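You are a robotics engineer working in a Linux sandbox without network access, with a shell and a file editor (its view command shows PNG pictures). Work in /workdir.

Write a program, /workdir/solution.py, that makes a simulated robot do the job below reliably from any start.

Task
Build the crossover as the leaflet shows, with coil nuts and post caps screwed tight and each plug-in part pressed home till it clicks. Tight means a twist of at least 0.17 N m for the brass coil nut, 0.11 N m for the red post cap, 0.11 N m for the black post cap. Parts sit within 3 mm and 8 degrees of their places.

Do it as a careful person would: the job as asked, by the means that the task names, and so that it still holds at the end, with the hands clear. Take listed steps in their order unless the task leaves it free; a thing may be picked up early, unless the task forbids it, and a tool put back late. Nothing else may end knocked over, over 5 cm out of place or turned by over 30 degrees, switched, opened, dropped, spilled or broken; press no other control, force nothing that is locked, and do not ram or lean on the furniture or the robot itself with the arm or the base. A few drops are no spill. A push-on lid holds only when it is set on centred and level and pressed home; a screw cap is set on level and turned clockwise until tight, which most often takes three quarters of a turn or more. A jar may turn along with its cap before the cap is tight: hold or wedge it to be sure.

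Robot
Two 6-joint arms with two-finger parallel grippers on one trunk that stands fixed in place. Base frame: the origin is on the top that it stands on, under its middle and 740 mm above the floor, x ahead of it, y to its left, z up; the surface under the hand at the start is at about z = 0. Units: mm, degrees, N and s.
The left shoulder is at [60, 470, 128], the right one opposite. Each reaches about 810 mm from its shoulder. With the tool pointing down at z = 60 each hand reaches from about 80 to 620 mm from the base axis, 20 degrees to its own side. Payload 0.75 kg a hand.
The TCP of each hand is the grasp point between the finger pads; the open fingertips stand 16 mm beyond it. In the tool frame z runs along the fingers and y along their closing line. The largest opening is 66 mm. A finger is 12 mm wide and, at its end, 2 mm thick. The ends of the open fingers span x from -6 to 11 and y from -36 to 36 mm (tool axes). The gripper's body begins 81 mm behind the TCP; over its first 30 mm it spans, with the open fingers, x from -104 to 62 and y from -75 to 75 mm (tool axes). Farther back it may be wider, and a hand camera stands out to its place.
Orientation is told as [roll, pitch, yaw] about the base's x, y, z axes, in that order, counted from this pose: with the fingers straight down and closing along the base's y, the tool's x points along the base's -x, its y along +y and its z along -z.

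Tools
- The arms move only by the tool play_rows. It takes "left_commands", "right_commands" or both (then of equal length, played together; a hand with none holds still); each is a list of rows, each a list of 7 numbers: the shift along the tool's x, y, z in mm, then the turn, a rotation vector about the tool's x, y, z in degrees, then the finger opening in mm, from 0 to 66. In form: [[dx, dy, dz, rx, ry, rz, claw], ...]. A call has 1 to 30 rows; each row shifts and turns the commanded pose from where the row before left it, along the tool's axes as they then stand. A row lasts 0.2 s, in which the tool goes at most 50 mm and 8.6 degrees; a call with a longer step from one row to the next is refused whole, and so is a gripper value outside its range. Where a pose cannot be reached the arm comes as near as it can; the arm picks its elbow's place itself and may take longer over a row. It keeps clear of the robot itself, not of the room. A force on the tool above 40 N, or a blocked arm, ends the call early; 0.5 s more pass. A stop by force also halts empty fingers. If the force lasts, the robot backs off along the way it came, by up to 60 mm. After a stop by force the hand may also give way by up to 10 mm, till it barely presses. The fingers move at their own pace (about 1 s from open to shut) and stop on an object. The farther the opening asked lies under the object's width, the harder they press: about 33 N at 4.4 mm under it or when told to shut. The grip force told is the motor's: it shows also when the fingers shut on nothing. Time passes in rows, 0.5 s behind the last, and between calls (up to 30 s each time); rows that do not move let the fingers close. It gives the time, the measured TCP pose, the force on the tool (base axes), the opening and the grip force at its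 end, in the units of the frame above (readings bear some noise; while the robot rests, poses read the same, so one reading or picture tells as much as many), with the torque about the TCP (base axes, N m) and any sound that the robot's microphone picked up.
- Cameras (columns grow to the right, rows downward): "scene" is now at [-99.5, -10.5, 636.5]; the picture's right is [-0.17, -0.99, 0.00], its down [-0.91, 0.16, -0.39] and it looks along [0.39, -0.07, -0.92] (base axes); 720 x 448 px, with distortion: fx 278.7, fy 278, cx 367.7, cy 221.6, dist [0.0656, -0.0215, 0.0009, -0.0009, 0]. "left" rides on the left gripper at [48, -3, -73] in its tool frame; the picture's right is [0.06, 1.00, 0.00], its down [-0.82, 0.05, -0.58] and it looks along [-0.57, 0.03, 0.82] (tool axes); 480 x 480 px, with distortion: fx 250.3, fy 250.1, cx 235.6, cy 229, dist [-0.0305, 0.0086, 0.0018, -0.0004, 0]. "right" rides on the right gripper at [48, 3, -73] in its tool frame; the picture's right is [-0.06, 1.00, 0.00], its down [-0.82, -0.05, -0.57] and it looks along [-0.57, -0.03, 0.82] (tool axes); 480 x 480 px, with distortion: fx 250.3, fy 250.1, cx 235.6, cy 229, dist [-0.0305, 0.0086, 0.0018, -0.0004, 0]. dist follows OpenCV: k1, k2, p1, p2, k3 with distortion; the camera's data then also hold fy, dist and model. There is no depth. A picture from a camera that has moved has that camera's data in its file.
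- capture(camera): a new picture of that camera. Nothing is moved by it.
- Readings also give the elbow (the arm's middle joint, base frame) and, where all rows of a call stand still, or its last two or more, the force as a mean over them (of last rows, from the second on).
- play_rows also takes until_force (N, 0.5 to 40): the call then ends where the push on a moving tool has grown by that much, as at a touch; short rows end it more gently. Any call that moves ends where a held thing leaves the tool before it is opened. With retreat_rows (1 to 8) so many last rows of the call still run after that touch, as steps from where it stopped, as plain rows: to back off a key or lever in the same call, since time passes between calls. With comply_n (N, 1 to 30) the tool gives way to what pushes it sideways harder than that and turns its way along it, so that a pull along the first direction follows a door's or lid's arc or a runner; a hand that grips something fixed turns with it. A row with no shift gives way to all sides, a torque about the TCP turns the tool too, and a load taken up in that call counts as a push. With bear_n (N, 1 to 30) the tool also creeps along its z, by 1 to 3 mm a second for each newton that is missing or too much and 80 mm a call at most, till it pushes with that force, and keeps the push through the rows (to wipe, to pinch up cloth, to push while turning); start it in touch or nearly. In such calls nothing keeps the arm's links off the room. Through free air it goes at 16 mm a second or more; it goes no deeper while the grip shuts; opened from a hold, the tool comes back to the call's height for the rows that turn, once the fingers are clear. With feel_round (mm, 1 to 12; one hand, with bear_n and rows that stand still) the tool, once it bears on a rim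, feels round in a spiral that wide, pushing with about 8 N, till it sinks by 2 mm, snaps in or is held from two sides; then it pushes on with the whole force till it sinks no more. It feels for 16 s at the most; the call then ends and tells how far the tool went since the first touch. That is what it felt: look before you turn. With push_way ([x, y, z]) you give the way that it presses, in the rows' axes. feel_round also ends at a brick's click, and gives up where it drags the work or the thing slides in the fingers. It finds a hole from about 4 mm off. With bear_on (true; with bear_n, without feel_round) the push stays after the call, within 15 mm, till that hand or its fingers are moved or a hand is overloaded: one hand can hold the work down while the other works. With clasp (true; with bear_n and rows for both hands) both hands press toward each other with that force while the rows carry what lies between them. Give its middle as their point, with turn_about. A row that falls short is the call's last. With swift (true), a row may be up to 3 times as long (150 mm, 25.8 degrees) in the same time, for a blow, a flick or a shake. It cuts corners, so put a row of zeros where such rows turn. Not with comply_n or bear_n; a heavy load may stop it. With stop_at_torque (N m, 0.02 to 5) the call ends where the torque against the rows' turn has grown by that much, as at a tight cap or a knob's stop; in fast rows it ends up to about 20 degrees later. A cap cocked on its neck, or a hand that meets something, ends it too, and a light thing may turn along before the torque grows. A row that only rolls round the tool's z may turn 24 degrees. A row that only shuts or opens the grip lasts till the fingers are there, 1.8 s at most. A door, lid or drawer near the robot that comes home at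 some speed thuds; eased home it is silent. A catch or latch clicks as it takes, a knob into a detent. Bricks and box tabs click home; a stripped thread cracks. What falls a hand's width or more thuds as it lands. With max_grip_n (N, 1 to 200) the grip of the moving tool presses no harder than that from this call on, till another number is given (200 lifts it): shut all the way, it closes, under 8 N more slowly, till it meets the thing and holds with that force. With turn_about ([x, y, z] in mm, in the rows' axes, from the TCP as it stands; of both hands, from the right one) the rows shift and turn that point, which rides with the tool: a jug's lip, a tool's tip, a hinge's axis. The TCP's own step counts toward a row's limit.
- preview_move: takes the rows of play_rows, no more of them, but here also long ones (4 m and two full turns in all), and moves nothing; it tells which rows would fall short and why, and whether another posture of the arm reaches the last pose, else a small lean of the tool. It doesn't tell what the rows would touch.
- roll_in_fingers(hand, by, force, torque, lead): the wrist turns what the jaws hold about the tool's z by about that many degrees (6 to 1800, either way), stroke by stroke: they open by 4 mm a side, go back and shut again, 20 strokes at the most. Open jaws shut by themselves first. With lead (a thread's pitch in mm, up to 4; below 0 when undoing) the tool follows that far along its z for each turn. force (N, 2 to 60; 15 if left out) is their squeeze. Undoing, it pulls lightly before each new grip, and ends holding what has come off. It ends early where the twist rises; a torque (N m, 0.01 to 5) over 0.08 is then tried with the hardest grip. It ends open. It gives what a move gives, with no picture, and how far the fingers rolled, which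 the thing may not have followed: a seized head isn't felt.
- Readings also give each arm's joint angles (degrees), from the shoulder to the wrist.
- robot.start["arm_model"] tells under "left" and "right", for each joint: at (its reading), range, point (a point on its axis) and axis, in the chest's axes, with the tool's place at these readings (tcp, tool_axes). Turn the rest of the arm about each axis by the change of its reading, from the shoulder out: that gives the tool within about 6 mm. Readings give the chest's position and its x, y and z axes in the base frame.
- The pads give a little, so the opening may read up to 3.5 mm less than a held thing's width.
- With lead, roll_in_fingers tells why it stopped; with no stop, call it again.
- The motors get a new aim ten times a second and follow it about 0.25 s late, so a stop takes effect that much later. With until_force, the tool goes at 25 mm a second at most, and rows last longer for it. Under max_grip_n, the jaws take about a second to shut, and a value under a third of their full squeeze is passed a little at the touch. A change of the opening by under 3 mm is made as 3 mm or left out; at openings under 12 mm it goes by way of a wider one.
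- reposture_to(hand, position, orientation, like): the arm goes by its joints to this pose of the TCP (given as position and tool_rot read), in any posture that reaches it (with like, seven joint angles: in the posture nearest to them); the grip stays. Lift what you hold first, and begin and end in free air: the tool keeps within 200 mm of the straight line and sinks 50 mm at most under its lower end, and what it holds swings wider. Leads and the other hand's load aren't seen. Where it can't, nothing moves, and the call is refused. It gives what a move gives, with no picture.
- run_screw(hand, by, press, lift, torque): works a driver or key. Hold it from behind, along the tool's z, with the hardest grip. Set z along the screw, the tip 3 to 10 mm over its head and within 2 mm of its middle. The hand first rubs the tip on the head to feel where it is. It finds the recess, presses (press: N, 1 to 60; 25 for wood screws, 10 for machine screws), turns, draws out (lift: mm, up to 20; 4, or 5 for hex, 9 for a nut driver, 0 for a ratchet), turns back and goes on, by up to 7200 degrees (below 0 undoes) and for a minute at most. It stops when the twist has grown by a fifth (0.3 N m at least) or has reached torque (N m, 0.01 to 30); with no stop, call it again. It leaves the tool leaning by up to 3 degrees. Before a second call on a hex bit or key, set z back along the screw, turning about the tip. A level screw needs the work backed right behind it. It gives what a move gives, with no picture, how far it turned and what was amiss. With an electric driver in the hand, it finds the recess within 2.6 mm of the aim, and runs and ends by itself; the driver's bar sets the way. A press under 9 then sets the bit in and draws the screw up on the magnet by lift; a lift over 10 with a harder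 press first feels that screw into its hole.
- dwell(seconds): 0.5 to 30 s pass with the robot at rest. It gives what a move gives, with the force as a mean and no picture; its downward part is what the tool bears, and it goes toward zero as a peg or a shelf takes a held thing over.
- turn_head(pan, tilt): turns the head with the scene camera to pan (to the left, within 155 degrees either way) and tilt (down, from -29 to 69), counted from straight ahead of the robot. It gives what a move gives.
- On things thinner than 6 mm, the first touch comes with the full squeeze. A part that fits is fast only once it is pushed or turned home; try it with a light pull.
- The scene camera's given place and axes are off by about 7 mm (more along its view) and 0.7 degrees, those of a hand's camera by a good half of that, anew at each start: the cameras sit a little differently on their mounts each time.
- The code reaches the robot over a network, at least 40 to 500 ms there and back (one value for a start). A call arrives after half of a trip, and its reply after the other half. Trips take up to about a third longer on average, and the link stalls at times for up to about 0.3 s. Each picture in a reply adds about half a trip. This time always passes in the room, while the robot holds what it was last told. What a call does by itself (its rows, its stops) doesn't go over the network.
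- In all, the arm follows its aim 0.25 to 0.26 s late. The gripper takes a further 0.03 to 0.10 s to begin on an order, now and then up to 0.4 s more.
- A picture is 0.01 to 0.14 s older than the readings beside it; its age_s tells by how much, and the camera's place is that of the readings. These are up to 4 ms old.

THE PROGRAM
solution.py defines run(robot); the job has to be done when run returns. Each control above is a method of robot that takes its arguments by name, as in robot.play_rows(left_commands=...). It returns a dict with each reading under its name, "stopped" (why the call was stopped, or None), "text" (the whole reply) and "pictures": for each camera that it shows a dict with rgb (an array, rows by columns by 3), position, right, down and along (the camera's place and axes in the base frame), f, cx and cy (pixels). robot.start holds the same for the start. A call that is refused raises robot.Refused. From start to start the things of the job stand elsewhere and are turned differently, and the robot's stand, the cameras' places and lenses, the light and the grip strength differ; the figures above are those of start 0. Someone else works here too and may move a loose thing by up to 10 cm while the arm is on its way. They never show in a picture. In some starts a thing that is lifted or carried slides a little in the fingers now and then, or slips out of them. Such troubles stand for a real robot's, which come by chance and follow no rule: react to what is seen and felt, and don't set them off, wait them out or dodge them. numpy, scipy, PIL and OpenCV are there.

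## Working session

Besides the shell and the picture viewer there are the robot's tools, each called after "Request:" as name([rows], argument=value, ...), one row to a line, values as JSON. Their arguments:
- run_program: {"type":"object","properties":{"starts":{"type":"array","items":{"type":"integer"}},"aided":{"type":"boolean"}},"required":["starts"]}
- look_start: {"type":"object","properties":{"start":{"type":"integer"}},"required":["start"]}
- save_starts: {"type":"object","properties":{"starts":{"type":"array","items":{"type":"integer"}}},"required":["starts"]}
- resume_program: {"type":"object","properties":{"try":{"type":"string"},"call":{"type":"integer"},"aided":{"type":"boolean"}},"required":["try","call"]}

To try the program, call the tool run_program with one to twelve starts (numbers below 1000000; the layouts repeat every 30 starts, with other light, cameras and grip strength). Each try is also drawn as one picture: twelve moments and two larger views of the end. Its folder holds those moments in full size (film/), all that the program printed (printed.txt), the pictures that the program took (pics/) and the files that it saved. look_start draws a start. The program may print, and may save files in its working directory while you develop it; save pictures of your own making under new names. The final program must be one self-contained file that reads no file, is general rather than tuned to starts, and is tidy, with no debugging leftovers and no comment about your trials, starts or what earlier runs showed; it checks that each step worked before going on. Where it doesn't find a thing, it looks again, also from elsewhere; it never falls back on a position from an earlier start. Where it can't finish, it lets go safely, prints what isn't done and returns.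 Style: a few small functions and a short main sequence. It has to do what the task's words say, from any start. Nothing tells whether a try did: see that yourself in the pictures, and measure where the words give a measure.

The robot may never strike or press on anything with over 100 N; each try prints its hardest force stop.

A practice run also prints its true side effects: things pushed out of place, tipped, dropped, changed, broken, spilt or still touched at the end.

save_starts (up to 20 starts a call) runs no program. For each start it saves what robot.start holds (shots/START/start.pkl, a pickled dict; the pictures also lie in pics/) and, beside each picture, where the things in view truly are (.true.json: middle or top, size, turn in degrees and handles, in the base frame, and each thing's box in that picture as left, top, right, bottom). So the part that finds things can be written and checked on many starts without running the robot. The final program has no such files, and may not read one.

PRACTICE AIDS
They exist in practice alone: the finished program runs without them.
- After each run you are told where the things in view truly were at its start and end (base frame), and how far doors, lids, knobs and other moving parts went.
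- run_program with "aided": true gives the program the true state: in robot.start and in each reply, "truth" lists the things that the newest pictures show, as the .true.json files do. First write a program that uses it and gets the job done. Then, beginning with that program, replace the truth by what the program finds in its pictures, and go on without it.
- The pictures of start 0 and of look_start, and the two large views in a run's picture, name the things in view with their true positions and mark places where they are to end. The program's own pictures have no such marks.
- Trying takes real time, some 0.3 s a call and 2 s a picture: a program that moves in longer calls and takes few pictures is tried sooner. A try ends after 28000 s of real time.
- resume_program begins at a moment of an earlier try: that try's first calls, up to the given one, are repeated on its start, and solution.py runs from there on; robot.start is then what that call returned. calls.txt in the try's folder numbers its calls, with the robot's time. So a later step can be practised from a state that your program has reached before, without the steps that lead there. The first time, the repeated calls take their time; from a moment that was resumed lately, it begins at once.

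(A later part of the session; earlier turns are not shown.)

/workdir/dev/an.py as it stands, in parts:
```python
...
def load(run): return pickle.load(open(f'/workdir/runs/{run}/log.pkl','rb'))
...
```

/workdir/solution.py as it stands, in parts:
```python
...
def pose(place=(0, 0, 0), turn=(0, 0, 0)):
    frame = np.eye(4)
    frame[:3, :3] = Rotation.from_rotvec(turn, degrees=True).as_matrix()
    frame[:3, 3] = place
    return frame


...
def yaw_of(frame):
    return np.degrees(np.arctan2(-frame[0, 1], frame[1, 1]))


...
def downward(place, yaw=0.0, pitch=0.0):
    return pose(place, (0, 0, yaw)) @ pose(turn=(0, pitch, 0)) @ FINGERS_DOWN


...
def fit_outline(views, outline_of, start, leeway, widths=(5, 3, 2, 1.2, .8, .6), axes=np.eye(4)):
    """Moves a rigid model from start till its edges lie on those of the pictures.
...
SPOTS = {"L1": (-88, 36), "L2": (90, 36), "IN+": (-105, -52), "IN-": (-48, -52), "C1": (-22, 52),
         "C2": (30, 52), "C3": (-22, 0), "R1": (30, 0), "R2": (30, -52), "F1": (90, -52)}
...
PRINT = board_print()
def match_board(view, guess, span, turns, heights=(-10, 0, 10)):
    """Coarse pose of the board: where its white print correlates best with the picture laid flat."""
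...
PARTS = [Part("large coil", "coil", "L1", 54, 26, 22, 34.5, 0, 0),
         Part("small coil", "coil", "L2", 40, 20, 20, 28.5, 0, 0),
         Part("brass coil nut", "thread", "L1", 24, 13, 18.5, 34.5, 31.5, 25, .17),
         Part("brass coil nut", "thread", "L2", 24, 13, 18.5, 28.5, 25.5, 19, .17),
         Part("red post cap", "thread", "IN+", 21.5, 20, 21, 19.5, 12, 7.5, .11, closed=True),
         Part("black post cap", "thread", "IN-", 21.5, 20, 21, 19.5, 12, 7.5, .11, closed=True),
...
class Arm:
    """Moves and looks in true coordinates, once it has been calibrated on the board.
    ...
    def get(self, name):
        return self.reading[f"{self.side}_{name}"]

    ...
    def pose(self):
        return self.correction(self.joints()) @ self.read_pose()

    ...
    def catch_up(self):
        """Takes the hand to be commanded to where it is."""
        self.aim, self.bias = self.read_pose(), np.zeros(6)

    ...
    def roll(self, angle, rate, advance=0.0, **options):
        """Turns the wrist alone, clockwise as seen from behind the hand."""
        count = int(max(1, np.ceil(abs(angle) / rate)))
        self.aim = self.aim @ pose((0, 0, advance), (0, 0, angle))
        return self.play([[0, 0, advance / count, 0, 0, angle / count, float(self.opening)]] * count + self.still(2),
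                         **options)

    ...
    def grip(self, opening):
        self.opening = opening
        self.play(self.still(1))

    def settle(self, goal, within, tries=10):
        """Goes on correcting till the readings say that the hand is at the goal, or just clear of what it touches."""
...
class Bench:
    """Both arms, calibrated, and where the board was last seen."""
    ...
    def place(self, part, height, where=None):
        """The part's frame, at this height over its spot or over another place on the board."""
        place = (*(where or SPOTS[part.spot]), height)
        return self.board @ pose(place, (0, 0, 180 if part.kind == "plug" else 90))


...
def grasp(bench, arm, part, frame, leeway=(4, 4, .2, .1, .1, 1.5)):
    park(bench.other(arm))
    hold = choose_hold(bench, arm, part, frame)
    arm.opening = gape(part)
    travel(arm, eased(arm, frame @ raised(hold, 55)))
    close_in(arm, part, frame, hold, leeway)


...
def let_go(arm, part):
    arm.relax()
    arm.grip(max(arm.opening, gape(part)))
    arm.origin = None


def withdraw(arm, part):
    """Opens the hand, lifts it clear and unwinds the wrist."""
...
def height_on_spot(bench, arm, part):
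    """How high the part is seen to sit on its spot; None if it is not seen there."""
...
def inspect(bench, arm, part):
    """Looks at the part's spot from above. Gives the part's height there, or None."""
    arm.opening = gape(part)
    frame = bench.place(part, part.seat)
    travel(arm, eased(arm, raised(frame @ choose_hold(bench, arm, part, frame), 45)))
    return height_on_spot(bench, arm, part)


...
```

```bash
cd /workdir; for s in 215 218 220 222 224 225 226 229 235 237 239 210; do echo $s $(tail -1 runs/039_start$s/calls.txt); done; cat dev/xprev.py | head -30; cat dev/xrec.py | head -40
```

```text
215 601 1153.9 s play_rows
218 710 1292.1 s play_rows
220 615 1157.2 s play_rows
222 555 1221.2 s play_rows
224 648 1157.3 s play_rows
225 539 981.2 s play_rows
226 595 1055.5 s play_rows
229 593 1303.4 s play_rows
235 641 1108.4 s play_rows
237 624 1275.7 s play_rows
239 618 1057.5 s play_rows
210 573 1052.6 s play_rows
def _run(robot):
    left,right=Arm(robot,'left'),Arm(robot,'right'); park(right); park(left); raw=robot._r
    def prev(arm,target,n):
        joints, goal = arm.inverse(arm.read_pose()), arm.solve(target); goal[5]=(goal[5]+180)%360-180
        F=[arm.aim]+[arm.forward(j) for j in np.linspace(joints,goal,n+1)[1:]]
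        return raw.preview_move(**{arm.side+'_commands':[[*map(float,untwist(inv(a)@b)),66.] for a,b in zip(F,F[1:])]})
    r=prev(left,downward((300,100,100)),4); print({k:v for k,v in r.items() if k not in('truth','pictures')})
    r=prev(left,downward((130,-50,100),-90),4); print({k:v for k,v in r.items() if k not in('truth','pictures')})
    for z in (45,100):
      for y in (-70,0,70,140):
        for x in (130,160,190,220):
            row=[]
            for yaw in (-180,-135,-90,-45,0,45,90,135):
                try:
                    t=prev(left,eased(left,downward((x,y,z),yaw)),6)['text']; row.append('ok ' if 'short' not in t else 'bod' if 'body' in t else 'jnt' if 'joint' in t else 'str')
                except Trouble: row.append('---')
            print(z,x,y,' '.join(row))
    for y in (-65,-5):
      for lean in range(-30,31,10):
        for z in (45,110):
            try: print('F1',y,lean,z,'%.0f'%strain(left,downward((188,y,z),-90,lean)),prev(left,downward((188,y,z),-90,lean),6)['text'][:200])
            except Trouble as t: print(t)
import random
DROP=[None]; ARMED=[0]
_play=Arm.play
def play_drop(self,rows,**o):
    if DROP[0] is not None and self.opening==0:
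        k=int(DROP[0]*max(1,len(rows)-3)); w=min(66.,self.get('finger_gap')+14); rows=[r[:6]+[w] if i>=k else r for i,r in enumerate(rows)]; self.opening=w; DROP[0]=None
        print('   dropping at row',k,'of',len(rows))
    return _play(self,rows,**o)
Arm.play=play_drop
_carry=carry
def carry(arm,part,frame):
    if ARMED[0]: ARMED[0]-=1; DROP[0]=random.uniform(.3,1)
    return _carry(arm,part,frame)

import json,glob,os
def layout(robot):
    c=[t['centre'] for t in robot.start['truth'] if t['name'] in ('grey parts tray','crossover leaflet','blue parts tray','crossover board')]
    def d(n):
        T=[t['centre'] for t in pickle.load(open(f'/workdir/dev/layouts.pkl','rb'))[n]]
        return sum(min(norm(np.subtract(a,b)) for b in T) for a in c)
    return min(range(30),key=d)
def flip(bench,part):
    """own test: turn the part over and stand it on the board"""
    arm,frame=search(bench,part); pick(bench,arm,part,frame); arm.go(above(arm,arm.pose(),160))
    arm.held=arm.held@pose((0,0,part.height),(180,0,0))@pose(turn=(0,0,90))
    arm=hand_over(bench,arm,part); frame=rest_place(bench,part); carry(arm,part,frame); set_down(arm,part,frame@inv(arm.held)); print('FLIPPED',nowtruth(part.name))
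_search=search; SKIP=[0]
def search(bench,part):
    if SKIP[0] and 'nut' in part.name: SKIP[0]=0; return bench.left,rest_place(bench,part)
    if SKIP[0]: SKIP[0]=0; raise Trouble('(test) go on to hunt')
    return _search(bench,part)
def _run(robot):
    left,right=Arm(robot,'left'),Arm(robot,'right'); bench=Bench(left,right); random.seed(int(abs(left.get('position')[0]*10)))
    for what,i in PLANS[layout(robot)]:
        print('TEST',what,PARTS[i].name)
        try:
            if what=='flip': flip(bench,PARTS[i]); SKIP[0]=1
            if what=='drop': ARMED[0]=1
            install(bench,PARTS[i])
        except Trouble as t: print('TROUBLE',t)
```

```bash
cd /workdir/dev; cat > xcheck.py <<'E'

import glob, pickle, sys, traceback
np.set_printoptions(precision=2, suppress=True, linewidth=200)
class Past:
    def __init__(self, robot, start): self._r, self.start, self.Refused = robot, start, robot.Refused
    def __getattr__(self, n): return getattr(self._r, n)
def which(robot):
    runs=[(abs(float(open(f).read().split('\n')[-2].split()[1])-robot.start['clock']),f) for f in glob.glob('/workdir/runs/%s_start*/calls.txt'%RUN)]
    cands=[int(f.split('_start')[1].split('/')[0]) for d,f in sorted(runs) if d<1.5]
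    def off(n):
        s=pickle.load(open(f'/workdir/shots/{n}/start.pkl','rb')); return norm(np.subtract(s['chest position'],robot.start['chest position']))+norm(np.subtract(s['chest axes'],robot.start['chest axes']))*100
    return min(cands,key=off)
def seen(robot,side,part,at):
    T=[t for t in robot.capture(camera=side).get('truth') or [] if t['name']==part.name]
    return min(T,key=lambda t:norm(np.subtract(t['centre'][:2],at[:2]))) if T else {'yaw':np.nan,'centre':[0,0,0]}
def check(robot):
    n=which(robot); print('START',n)
    past=Past(robot,pickle.load(open(f'/workdir/shots/{n}/start.pkl','rb')))
    arms=Arm(past,'left'),Arm(past,'right')
    for a in arms: a.reading=robot.start; a.opening=66; a.catch_up()
    T={(t['name'],t['centre'][1]>robot.start.get('y',0)) :t for t in robot.capture(camera='scene')['truth']}
    for t in T.values(): print('  ',t['name'],t['centre'],t.get('yaw'),'tilt',t.get('tilt'))
    bench=Bench(*arms)
    for part in PARTS[2:6]:
        arm=bench.left if SPOTS[part.spot][0]<-40 else bench.right
        height=inspect(bench,arm,part); frame=bench.place(part,part.seat)
        grasp(bench,arm,part,frame,None); regrip2(bench,arm,part)
        y0=seen(robot,arm.side,part,frame[:3,3]); print(part.name,part.spot,'left at',y0['yaw'],y0['centre'])
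        for name,step,count in [('back',-3,13),('on',2.5,26)]:
            out=[]
            for _ in range(count):
                arm.roll(step,3); t=seen(robot,arm.side,part,frame[:3,3]); d=(y0['yaw']-t['yaw']+45)%90-45 if abs((y0['yaw']-t['yaw']+180)%360-180)>60 else (y0['yaw']-t['yaw']+180)%360-180
                out.append('%+.0f:%.2f'%(d,arm.get('moment')[2]))
                if step>0 and (d>4 or arm.get('moment')[2]>.42): break
            print('  ',name,' '.join(out))
        withdraw(arm,part)
def regrip2(bench,arm,part):
    let_go(arm,part); height_on_spot(bench,arm,part)
    arm.settle(downward(bench.place(part, part.seat + part.grasp + 1)[:3, 3], yaw_of(arm.pose())), (.5, .5, 1.5), 8); arm.grip(0)
def run(robot):
    try: check(robot)
    except BaseException: traceback.print_exc(file=sys.stdout)
E
(cat src/*.py; echo "RUN='039'"; cat xcheck.py) > ../solution.py; python3 -m py_compile ../solution.py; rm -rf ../__pycache__
```

```text
(no output)
```

Request:
resume_program(try="039_start218", call=710, aided=true)

```text
start 218: the program ran to its end; ended at 1465 s after 89 calls; force stops 0; side effects: none; picture: runs/041_start218/film.png
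truly, at the start (base frame, mm): large coil middle [396.0, 289.0, 18.0], turned -83.0 degrees; small coil middle [407.0, 202.0, 15.0], turned -83.0 degrees; brass coil nut middle [325.0, 278.0, 12.0], turned -83.0 degrees; brass coil nut middle [334.0, 199.0, 12.0], turned -83.0 degrees; blue plug-in capacitor middle [398.0, -323.0, 37.0], turned -84.0 degrees; red capacitor middle [275.0, -337.0, 32.0], turned -84.0 degrees; yellow capacitor middle [336.0, -330.0, 27.0], turned -84.0 degrees; white resistor middle [389.0, -244.0, 25.0], turned -84.0 degrees; green resistor middle [266.0, -258.0, 24.0], turned -84.0 degrees; orange fuse middle [328.0, -251.0, 27.0], turned -84.0 degrees; red post cap middle [275.0, 192.0, 15.0], turned -83.0 degrees; black post cap middle [265.0, 271.0, 15.0], turned -83.0 degrees; crossover board middle [340.0, -25.0, 29.0], turned -90.0 degrees; blue parts tray middle [342.0, 240.0, 7.0], turned -83.0 degrees; grey parts tray middle [332.0, -291.0, 10.0], turned -84.0 degrees; crossover leaflet middle [604.0, -35.0, 133.0], turned -87.0 degrees
truly, at the end (base frame, mm): large coil middle [374.0, 65.0, 35.0], turned -83.0 degrees; small coil middle [375.0, -115.0, 32.0], turned -81.0 degrees; brass coil nut middle [375.0, 64.0, 54.0], turned -98.0 degrees; brass coil nut middle [375.0, -114.0, 48.0], turned -90.0 degrees; blue plug-in capacitor middle [391.0, -2.0, 40.0], turned -90.0 degrees; red capacitor middle [391.0, -54.0, 35.0], turned -90.0 degrees; yellow capacitor middle [339.0, -3.0, 30.0], turned -90.0 degrees; white resistor middle [339.0, -54.0, 28.0], turned -90.0 degrees; green resistor middle [287.0, -55.0, 27.0], turned -90.0 degrees; orange fuse middle [287.0, -115.0, 29.0], turned -90.0 degrees; red post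 cap middle [287.0, 81.0, 40.0], turned -63.0 degrees; black post cap middle [287.0, 24.0, 40.0], turned -66.0 degrees; grey parts tray middle [332.0, -291.0, 10.0], turned -84.0 degrees; blue parts tray middle [342.0, 240.0, 7.0], turned -83.0 degrees; red grille cloth middle [436.0, 457.0, 21.0], its own corners [[453.0, 546.0, 1.0], [517.0, 450.0, 1.0], [337.0, 403.0, 1.0], [367.0, 451.0, 37.0]], 23% lying open; crossover board middle [339.0, -24.0, 29.0], turned -90.0 degrees
START 218
   large coil [374.0, 65.0, 35.0] -83.0 tilt 0
   small coil [375.0, -115.0, 32.0] -81.0 tilt 0
   brass coil nut [375.0, 64.0, 54.0] -98.0 tilt 0
   brass coil nut [375.0, -114.0, 48.0] -90.0 tilt 0
   blue plug-in capacitor [391.0, -2.0, 40.0] -90.0 tilt 0
   red capacitor [391.0, -54.0, 35.0] -90.0 tilt 0
   yellow capacitor [339.0, -3.0, 30.0] -90.0 tilt 0
   white resistor [339.0, -54.0, 28.0] -90.0 tilt 0
   green resistor [287.0, -55.0, 27.0] -90.0 tilt 0
   orange fuse [287.0, -115.0, 29.0] -90.0 tilt 0
   red post cap [287.0, 81.0, 40.0] -63.0 tilt 0
   black post cap [287.0, 24.0, 40.0] -66.0 tilt 0
   grey parts tray [332.0, -291.0, 10.0] -84.0 tilt 0
   blue parts tray [342.0, 240.0, 7.0] -83.0 tilt 0
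   red grille cloth [436.0, 457.0, 21.0] None tilt None
   crossover board [339.0, -24.0, 29.0] -90.0 tilt 0
Traceback (most recent call last):
  File "solution.py", line 1359, in run
    try: check(robot)
         ~~~~~^^^^^^^
  File "solution.py", line 1341, in check
    bench=Bench(*arms)
  File "solution.py", line 760, in __init__
    raise Trouble("the arms could not be calibrated on the board")
<run_path>.Trouble: the arms could not be calibrated on the board
```

```bash
cd /workdir/dev; cat >> xcheck.py <<'E'
def sight_board(view, guess, span, turn):
    start = match_board(view, guess, span, range(-turn, turn + 1, 3))
    fit = fit_outline([view], lambda *_: PRINT, start, (10, 10, 10, 4, 4, 4)); print('  board %.2f %.2f'%(fit.share,fit.whole),end='')
    return fit.frame if fit.share > .36 and fit.whole > .12 else None
_cal=calibrate
def calibrate(*a):
    r=_cal(*a); print('  cal %.2f'%r); return r/2
E
(cat src/*.py; echo "RUN='039'"; cat xcheck.py) > ../solution.py; python3 -m py_compile ../solution.py; rm -rf ../__pycache__
```

```text
(no output)
```

Request:
resume_program(try="039_start218", call=710, aided=true)

```text
start 218: the program ran to its end; ended at 1645 s after 325 calls; force stops 0; side effects: none; picture: runs/042_start218/film.png
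truly, at the start (base frame, mm): large coil middle [396.0, 289.0, 18.0], turned -83.0 degrees; small coil middle [407.0, 202.0, 15.0], turned -83.0 degrees; brass coil nut middle [325.0, 278.0, 12.0], turned -83.0 degrees; brass coil nut middle [334.0, 199.0, 12.0], turned -83.0 degrees; blue plug-in capacitor middle [398.0, -323.0, 37.0], turned -84.0 degrees; red capacitor middle [275.0, -337.0, 32.0], turned -84.0 degrees; yellow capacitor middle [336.0, -330.0, 27.0], turned -84.0 degrees; white resistor middle [389.0, -244.0, 25.0], turned -84.0 degrees; green resistor middle [266.0, -258.0, 24.0], turned -84.0 degrees; orange fuse middle [328.0, -251.0, 27.0], turned -84.0 degrees; red post cap middle [275.0, 192.0, 15.0], turned -83.0 degrees; black post cap middle [265.0, 271.0, 15.0], turned -83.0 degrees; crossover board middle [340.0, -25.0, 29.0], turned -90.0 degrees; blue parts tray middle [342.0, 240.0, 7.0], turned -83.0 degrees; grey parts tray middle [332.0, -291.0, 10.0], turned -84.0 degrees; crossover leaflet middle [604.0, -35.0, 133.0], turned -87.0 degrees
truly, at the end (base frame, mm): large coil middle [375.0, 65.0, 35.0], turned -83.0 degrees; small coil middle [375.0, -115.0, 32.0], turned -81.0 degrees; brass coil nut middle [375.0, 64.0, 54.0], turned -103.0 degrees; brass coil nut middle [375.0, -114.0, 48.0], turned -95.0 degrees; blue plug-in capacitor middle [391.0, -2.0, 40.0], turned -90.0 degrees; red capacitor middle [391.0, -54.0, 35.0], turned -90.0 degrees; yellow capacitor middle [339.0, -3.0, 30.0], turned -90.0 degrees; white resistor middle [339.0, -54.0, 28.0], turned -90.0 degrees; green resistor middle [287.0, -54.0, 27.0], turned -90.0 degrees; orange fuse middle [287.0, -115.0, 30.0], turned -90.0 degrees; red post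 cap middle [287.0, 81.0, 40.0], turned -64.0 degrees; black post cap middle [287.0, 24.0, 40.0], turned -66.0 degrees; crossover board middle [339.0, -24.0, 29.0], turned -90.0 degrees; grey parts tray middle [332.0, -291.0, 10.0], turned -84.0 degrees; blue parts tray middle [342.0, 240.0, 7.0], turned -83.0 degrees; crossover leaflet middle [604.0, -35.0, 133.0], turned -87.0 degrees
START 218
   large coil [374.0, 65.0, 35.0] -83.0 tilt 0
   small coil [375.0, -115.0, 32.0] -81.0 tilt 0
   brass coil nut [375.0, 64.0, 54.0] -98.0 tilt 0
   brass coil nut [375.0, -114.0, 48.0] -90.0 tilt 0
   blue plug-in capacitor [391.0, -2.0, 40.0] -90.0 tilt 0
   red capacitor [391.0, -54.0, 35.0] -90.0 tilt 0
   yellow capacitor [339.0, -3.0, 30.0] -90.0 tilt 0
   white resistor [339.0, -54.0, 28.0] -90.0 tilt 0
   green resistor [287.0, -55.0, 27.0] -90.0 tilt 0
   orange fuse [287.0, -115.0, 29.0] -90.0 tilt 0
   red post cap [287.0, 81.0, 40.0] -63.0 tilt 0
   black post cap [287.0, 24.0, 40.0] -66.0 tilt 0
   grey parts tray [332.0, -291.0, 10.0] -84.0 tilt 0
   blue parts tray [342.0, 240.0, 7.0] -83.0 tilt 0
   red grille cloth [436.0, 457.0, 21.0] None tilt None
   crossover board [339.0, -24.0, 29.0] -90.0 tilt 0
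  board 0.49 0.30  board 0.54 0.38  board 0.48 0.23  board 0.54 0.38  board 0.58 0.51  board 0.53 0.36  board 0.53 0.35  cal 0.64
  board 0.51 0.41  board 0.46 0.21  board 0.48 0.34  board 0.50 0.45  board 0.51 0.36  board 0.45 0.29  cal 0.74
brass coil nut L1 left at -98.0 [375.0, 64.0, 54.0]
   back +0:-0.04 +0:-0.14 +0:-0.13 +0:-0.27 -3:-0.24 -7:-0.19 -9:-0.14 -13:-0.13 -16:-0.08 -19:-0.07 -22:-0.05 -25:-0.01 -28:0.01
   on -26:0.03 -24:0.02 -21:0.03 -19:0.08 -16:0.10 -14:0.14 -12:0.12 -9:0.15 -7:0.12 -6:0.23 -4:0.25 -2:0.29 +0:0.33 +1:0.38 +3:0.41 +4:0.42 +5:0.39
brass coil nut L2 left at -90.0 [375.0, -114.0, 48.0]
   back +0:-0.22 +0:-0.18 -1:-0.13 -1:-0.07 -1:-0.06 -1:-0.13 -2:-0.21 -5:-0.19 -8:-0.19 -11:-0.16 -14:-0.16 -18:-0.07 -21:-0.03
   on -19:0.09 -17:0.10 -14:0.09 -12:0.15 -9:0.17 -7:0.14 -5:0.21 -3:0.28 +0:0.28 +1:0.31 +3:0.36 +5:0.37
red post cap IN+ left at -63.0 [287.0, 81.0, 40.0]
   back +0:-0.12 +0:-0.18 -2:-0.20 -5:-0.23 -8:-0.16 -10:-0.18 -13:-0.10 -15:-0.09 -19:-0.09 -22:-0.07 -24:-0.06 -28:0.00 -30:-0.01
   on -29:0.00 -27:0.08 -24:0.04 -22:0.09 -19:0.11 -17:0.18 -14:0.15 -12:0.13 -10:0.17 -7:0.18 -5:0.21 -2:0.17 -1:0.18 +1:0.34 +1:0.43
black post cap IN- left at -66.0 [287.0, 24.0, 40.0]
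   back +0:-0.15 -1:-0.20 -4:-0.16 -7:-0.16 -9:-0.14 -12:-0.16 -15:-0.17 -18:-0.09 -21:-0.06 -24:-0.09 -28:-0.06 -30:-0.05 -33:-0.04
   on -32:0.07 -29:0.02 -26:0.05 -24:0.10 -22:0.09 -19:0.10 -17:0.13 -15:0.15 -13:0.15 -10:0.16 -8:0.17 -6:0.17 -4:0.18 -1:0.20 +0:0.30 +0:0.42 +0:0.44
```

Request:
resume_program(try="039_start220", call=615, aided=true)

```text
start 220: the program ran to its end; ended at 1564 s after 380 calls; force stops 0; side effects: none; picture: runs/043_start220/film.png
truly, at the start (base frame, mm): large coil middle [367.0, 339.0, 18.0], turned -90.0 degrees; small coil middle [367.0, 251.0, 15.0], turned -90.0 degrees; brass coil nut middle [295.0, 337.0, 12.0], turned -90.0 degrees; brass coil nut middle [295.0, 257.0, 12.0], turned -90.0 degrees; blue plug-in capacitor middle [339.0, -288.0, 37.0], turned -93.0 degrees; red capacitor middle [215.0, -281.0, 32.0], turned -93.0 degrees; yellow capacitor middle [277.0, -285.0, 27.0], turned -93.0 degrees; white resistor middle [343.0, -208.0, 25.0], turned -93.0 degrees; green resistor middle [219.0, -201.0, 24.0], turned -93.0 degrees; orange fuse middle [281.0, -205.0, 27.0], turned -93.0 degrees; red post cap middle [235.0, 257.0, 15.0], turned -90.0 degrees; black post cap middle [235.0, 337.0, 15.0], turned -90.0 degrees; blue parts tray middle [307.0, 297.0, 7.0], turned -90.0 degrees; grey parts tray middle [279.0, -245.0, 10.0], turned -93.0 degrees; crossover board middle [290.0, 25.0, 29.0], turned -90.0 degrees; crossover leaflet middle [551.0, 108.0, 133.0], turned -91.0 degrees
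truly, at the end (base frame, mm): large coil middle [323.0, 114.0, 35.0], turned -91.0 degrees; small coil middle [324.0, -65.0, 32.0], turned -91.0 degrees; brass coil nut middle [324.0, 114.0, 54.0], turned -24.0 degrees; brass coil nut middle [324.0, -64.0, 48.0], turned -113.0 degrees; blue plug-in capacitor middle [340.0, 48.0, 40.0], turned -90.0 degrees; red capacitor middle [340.0, -4.0, 35.0], turned -90.0 degrees; yellow capacitor middle [288.0, 48.0, 30.0], turned -90.0 degrees; white resistor middle [288.0, -4.0, 28.0], turned -90.0 degrees; green resistor middle [236.0, -4.0, 27.0], turned -90.0 degrees; orange fuse middle [236.0, -64.0, 30.0], turned -90.0 degrees; red post cap middle [236.0, 131.0, 40.0], turned -90.0 degrees; black post cap middle [236.0, 74.0, 40.0], turned -110.0 degrees; crossover board middle [288.0, 26.0, 29.0], turned -90.0 degrees; grey parts tray middle [280.0, -244.0, 10.0], turned -93.0 degrees; blue parts tray middle [307.0, 297.0, 7.0], turned -90.0 degrees; crossover leaflet middle [551.0, 108.0, 133.0], turned -91.0 degrees
0 tilt 0
   brass coil nut [324.0, 114.0, 54.0] -20.0 tilt 0
   brass coil nut [324.0, -64.0, 48.0] -110.0 tilt 0
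   blue plug-in capacitor [340.0, 48.0, 40.0] -90.0 tilt 0
   red capacitor [340.0, -4.0, 35.0] -90.0 tilt 0
   yellow capacitor [288.0, 48.0, 30.0] -90.0 tilt 0
   white resistor [288.0, -4.0, 28.0] -90.0 tilt 0
   green resistor [236.0, -4.0, 27.0] -90.0 tilt 0
   orange fuse [236.0, -65.0, 30.0] -90.0 tilt 0
   red post cap [236.0, 131.0, 40.0] -90.0 tilt 0
   black post cap [236.0, 74.0, 40.0] -110.0 tilt 0
   blue parts tray [307.0, 297.0, 7.0] -90.0 tilt 0
   grey parts tray [280.0, -244.0, 10.0] -93.0 tilt 0
   red grille cloth [386.0, 507.0, 21.0] None tilt None
   crossover board [288.0, 26.0, 29.0] -90.0 tilt 0
  board 0.50 0.45  board 0.51 0.45  board 0.44 0.22  board 0.50 0.34  board 0.52 0.50  board 0.51 0.39  board 0.47 0.33  cal 0.69
  board 0.51 0.39  board 0.46 0.15  board 0.51 0.32  board 0.51 0.48  board 0.46 0.31  board 0.47 0.31  cal 0.87
brass coil nut L1 left at -20.0 [324.0, 114.0, 54.0]
   back +0:-0.19 +0:-0.17 +0:-0.07 +0:-0.04 +0:-0.14 +0:-0.29 -2:-0.31 -5:-0.24 -8:-0.20 -12:-0.16 -15:-0.13 -18:-0.09 -20:-0.06
   on -19:0.07 -17:0.11 -15:0.12 -12:0.16 -10:0.19 -8:0.19 -6:0.23 -5:0.23 -3:0.29 -1:0.31 +0:0.37 +2:0.42 +3:0.41 +4:0.42 +5:0.41
brass coil nut L2 left at -110.0 [324.0, -64.0, 48.0]
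   back -2:-0.29 -5:-0.25 -8:-0.21 -11:-0.20 -14:-0.15 -17:-0.09 -20:-0.08 -23:-0.08 -26:-0.05 -30:-0.05 -33:-0.05 -36:-0.07 -39:0.01
   on -37:0.03 -34:-0.02 -32:0.03 -30:0.09 -28:0.04 -25:0.08 -22:0.05 -21:0.12 -18:0.09 -16:0.13 -13:0.14 -12:0.22 -9:0.17 -7:0.23 -6:0.27 -4:0.30 -2:0.31 -1:0.36 +1:0.38 +2:0.36 +2:0.39 +3:0.37 +3:0.34 +3:0.30 +3:0.07 +3:0.17
red post cap IN+ left at -90.0 [236.0, 131.0, 40.0]
   back -2:-0.16 -4:-0.19 -7:-0.20 -10:-0.17 -13:-0.16 -15:-0.13 -19:-0.12 -21:-0.08 -25:-0.10 -28:-0.04 -30:-0.03 -34:0.00 -36:-0.04
   on -35:0.05 -32:0.02 -30:0.08 -27:0.05 -25:0.05 -22:0.07 -21:0.13 -18:0.12 -16:0.17 -13:0.18 -11:0.20 -8:0.23 -6:0.17 -4:0.21 -2:0.28 +0:0.34 +0:0.26 +0:0.22 +0:0.17 +0:0.18 +0:0.04 +0:0.13 +0:0.28 +0:0.37 +0:0.37 +0:0.46
black post cap IN- left at -110.0 [236.0, 74.0, 40.0]
   back -2:-0.24 -4:-0.19 -7:-0.21 -10:-0.19 -13:-0.19 -16:-0.16 -19:-0.13 -22:-0.09 -25:-0.08 -29:-0.03 -32:-0.04 -35:-0.04 -38:-0.03
   on -36:0.01 -34:0.07 -32:0.01 -29:0.01 -27:0.07 -25:0.04 -22:0.09 -20:0.09 -18:0.08 -15:0.10 -13:0.10 -11:0.12 -9:0.18 -6:0.23 -4:0.15 -2:0.20 +0:0.25 +0:0.39 +0:0.42 +0:0.41 +0:0.50
```

Request:
resume_program(try="039_start215", call=601, aided=true)

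```text
start 215: the program ran to its end; ended at 1598 s after 399 calls; force stops 0; side effects: none; picture: runs/044_start215/film.png
truly, at the start (base frame, mm): large coil middle [409.0, 330.0, 18.0], turned -92.0 degrees; small coil middle [406.0, 242.0, 15.0], turned -92.0 degrees; brass coil nut middle [337.0, 331.0, 12.0], turned -92.0 degrees; brass coil nut middle [334.0, 251.0, 12.0], turned -92.0 degrees; blue plug-in capacitor middle [396.0, -282.0, 37.0], turned -85.0 degrees; red capacitor middle [272.0, -292.0, 32.0], turned -85.0 degrees; yellow capacitor middle [334.0, -287.0, 27.0], turned -85.0 degrees; white resistor middle [390.0, -202.0, 25.0], turned -85.0 degrees; green resistor middle [266.0, -212.0, 24.0], turned -85.0 degrees; orange fuse middle [328.0, -207.0, 27.0], turned -85.0 degrees; red post cap middle [274.0, 253.0, 15.0], turned -92.0 degrees; black post cap middle [278.0, 333.0, 15.0], turned -92.0 degrees; crossover board middle [340.0, 25.0, 29.0], turned -90.0 degrees; grey parts tray middle [331.0, -247.0, 10.0], turned -85.0 degrees; blue parts tray middle [348.0, 290.0, 7.0], turned -92.0 degrees; crossover leaflet middle [595.0, 43.0, 133.0], turned -94.0 degrees
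truly, at the end (base frame, mm): large coil middle [373.0, 114.0, 35.0], turned -93.0 degrees; small coil middle [372.0, -64.0, 32.0], turned -94.0 degrees; brass coil nut middle [374.0, 115.0, 54.0], turned -115.0 degrees; brass coil nut middle [372.0, -63.0, 48.0], turned -115.0 degrees; blue plug-in capacitor middle [389.0, 48.0, 40.0], turned -90.0 degrees; red capacitor middle [389.0, -4.0, 35.0], turned -90.0 degrees; yellow capacitor middle [337.0, 49.0, 30.0], turned -90.0 degrees; white resistor middle [337.0, -3.0, 28.0], turned -90.0 degrees; green resistor middle [285.0, -3.0, 27.0], turned -90.0 degrees; red post cap middle [286.0, 132.0, 40.0], turned -93.0 degrees; black post cap middle [285.0, 75.0, 40.0], turned -93.0 degrees; crossover board middle [337.0, 27.0, 29.0], turned -90.0 degrees; grey parts tray middle [331.0, -247.0, 10.0], turned -85.0 degrees; blue parts tray middle [348.0, 290.0, 7.0], turned -92.0 degrees; crossover leaflet middle [595.0, 43.0, 133.0], turned -94.0 degrees
ilt 0
   brass coil nut [373.0, -63.0, 48.0] -110.0 tilt 0
   blue plug-in capacitor [389.0, 49.0, 40.0] -90.0 tilt 0
   red capacitor [389.0, -3.0, 35.0] -90.0 tilt 0
   yellow capacitor [337.0, 49.0, 30.0] -90.0 tilt 0
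   white resistor [337.0, -3.0, 28.0] -90.0 tilt 0
   green resistor [285.0, -3.0, 27.0] -90.0 tilt 0
   orange fuse [285.0, -63.0, 30.0] -90.0 tilt 0
   red post cap [286.0, 132.0, 40.0] -93.0 tilt 0
   black post cap [286.0, 75.0, 40.0] -92.0 tilt 0
   grey parts tray [331.0, -247.0, 10.0] -85.0 tilt 0
   blue parts tray [348.0, 290.0, 7.0] -92.0 tilt 0
   red grille cloth [436.0, 507.0, 21.0] None tilt None
   crossover board [337.0, 27.0, 29.0] -90.0 tilt 0
  board 0.50 0.40  board 0.52 0.44  board 0.40 0.18  board 0.50 0.35  board 0.52 0.45  board 0.51 0.36  board 0.50 0.34  cal 0.58
  board 0.50 0.33  board 0.45 0.17  board 0.48 0.34  board 0.48 0.42  board 0.47 0.32  board 0.45 0.30  cal 0.59
brass coil nut L1 left at -112.0 [374.0, 115.0, 54.0]
   back -2:-0.26 -5:-0.20 -8:-0.21 -11:-0.17 -14:-0.10 -17:-0.12 -21:-0.07 -24:-0.02 -27:-0.08 -30:-0.05 -33:-0.03 -36:-0.09 -39:-0.05
   on -37:0.03 -35:0.02 -32:0.02 -30:0.01 -28:0.02 -25:0.01 -23:0.06 -21:0.02 -18:0.09 -16:0.14 -14:0.13 -11:0.15 -10:0.21 -8:0.19 -6:0.20 -4:0.26 -3:0.25 -1:0.32 +1:0.36 +2:0.36 +3:0.43
brass coil nut L2 left at -110.0 [373.0, -63.0, 48.0]
   back -2:-0.24 -6:-0.20 -9:-0.18 -12:-0.17 -15:-0.11 -18:-0.12 -21:-0.09 -24:-0.01 -27:0.00 -30:0.01 -33:-0.04 -36:-0.03 -39:0.00
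   on -38:0.02 -35:0.01 -32:0.02 -30:0.01 -28:0.01 -25:0.05 -23:0.07 -20:0.05 -18:0.11 -15:0.10 -13:0.15 -10:0.15 -8:0.18 -6:0.19 -5:0.22 -3:0.25 -1:0.29 +1:0.33 +2:0.36 +4:0.42 +5:0.41
red post cap IN+ left at -93.0 [286.0, 132.0, 40.0]
   back -2:-0.19 -5:-0.16 -7:-0.20 -10:-0.19 -13:-0.12 -16:-0.17 -18:-0.12 -21:-0.08 -25:0.01 -27:-0.03 -30:-0.02 -33:-0.02 -36:-0.05
   on -34:0.02 -31:0.02 -29:0.02 -26:0.06 -23:0.05 -21:0.09 -18:0.07 -16:0.09 -14:0.13 -11:0.12 -9:0.11 -7:0.16 -5:0.20 -3:0.24 +0:0.22 +0:0.33 +0:0.31 +0:0.28 +0:0.22 +0:0.19 +0:0.07 +0:0.15 +0:0.19 +0:0.28 +0:0.30 +0:0.34
black post cap IN- left at -93.0 [285.0, 75.0, 40.0]
   back -2:-0.19 -5:-0.22 -8:-0.16 -11:-0.18 -14:-0.17 -17:-0.10 -20:-0.09 -23:-0.05 -26:-0.05 -29:-0.04 -32:0.00 -35:0.00 -38:-0.01
   on -36:0.05 -34:0.03 -31:-0.01 -29:0.08 -26:0.03 -24:0.09 -22:0.07 -19:0.08 -16:0.15 -14:0.15 -12:0.15 -9:0.19 -7:0.21 -5:0.19 -2:0.22 +0:0.27 +0:0.31 +0:0.26 +0:0.20 +0:0.20 +0:0.15 +0:0.16 +0:0.10 +0:0.23 +0:0.33 +0:0.41
```

```bash
cd /workdir; cp dev/final_v8.py solution.py; cmp solution.py runs/039_start215/solution.py && echo same
```

```text
same
```

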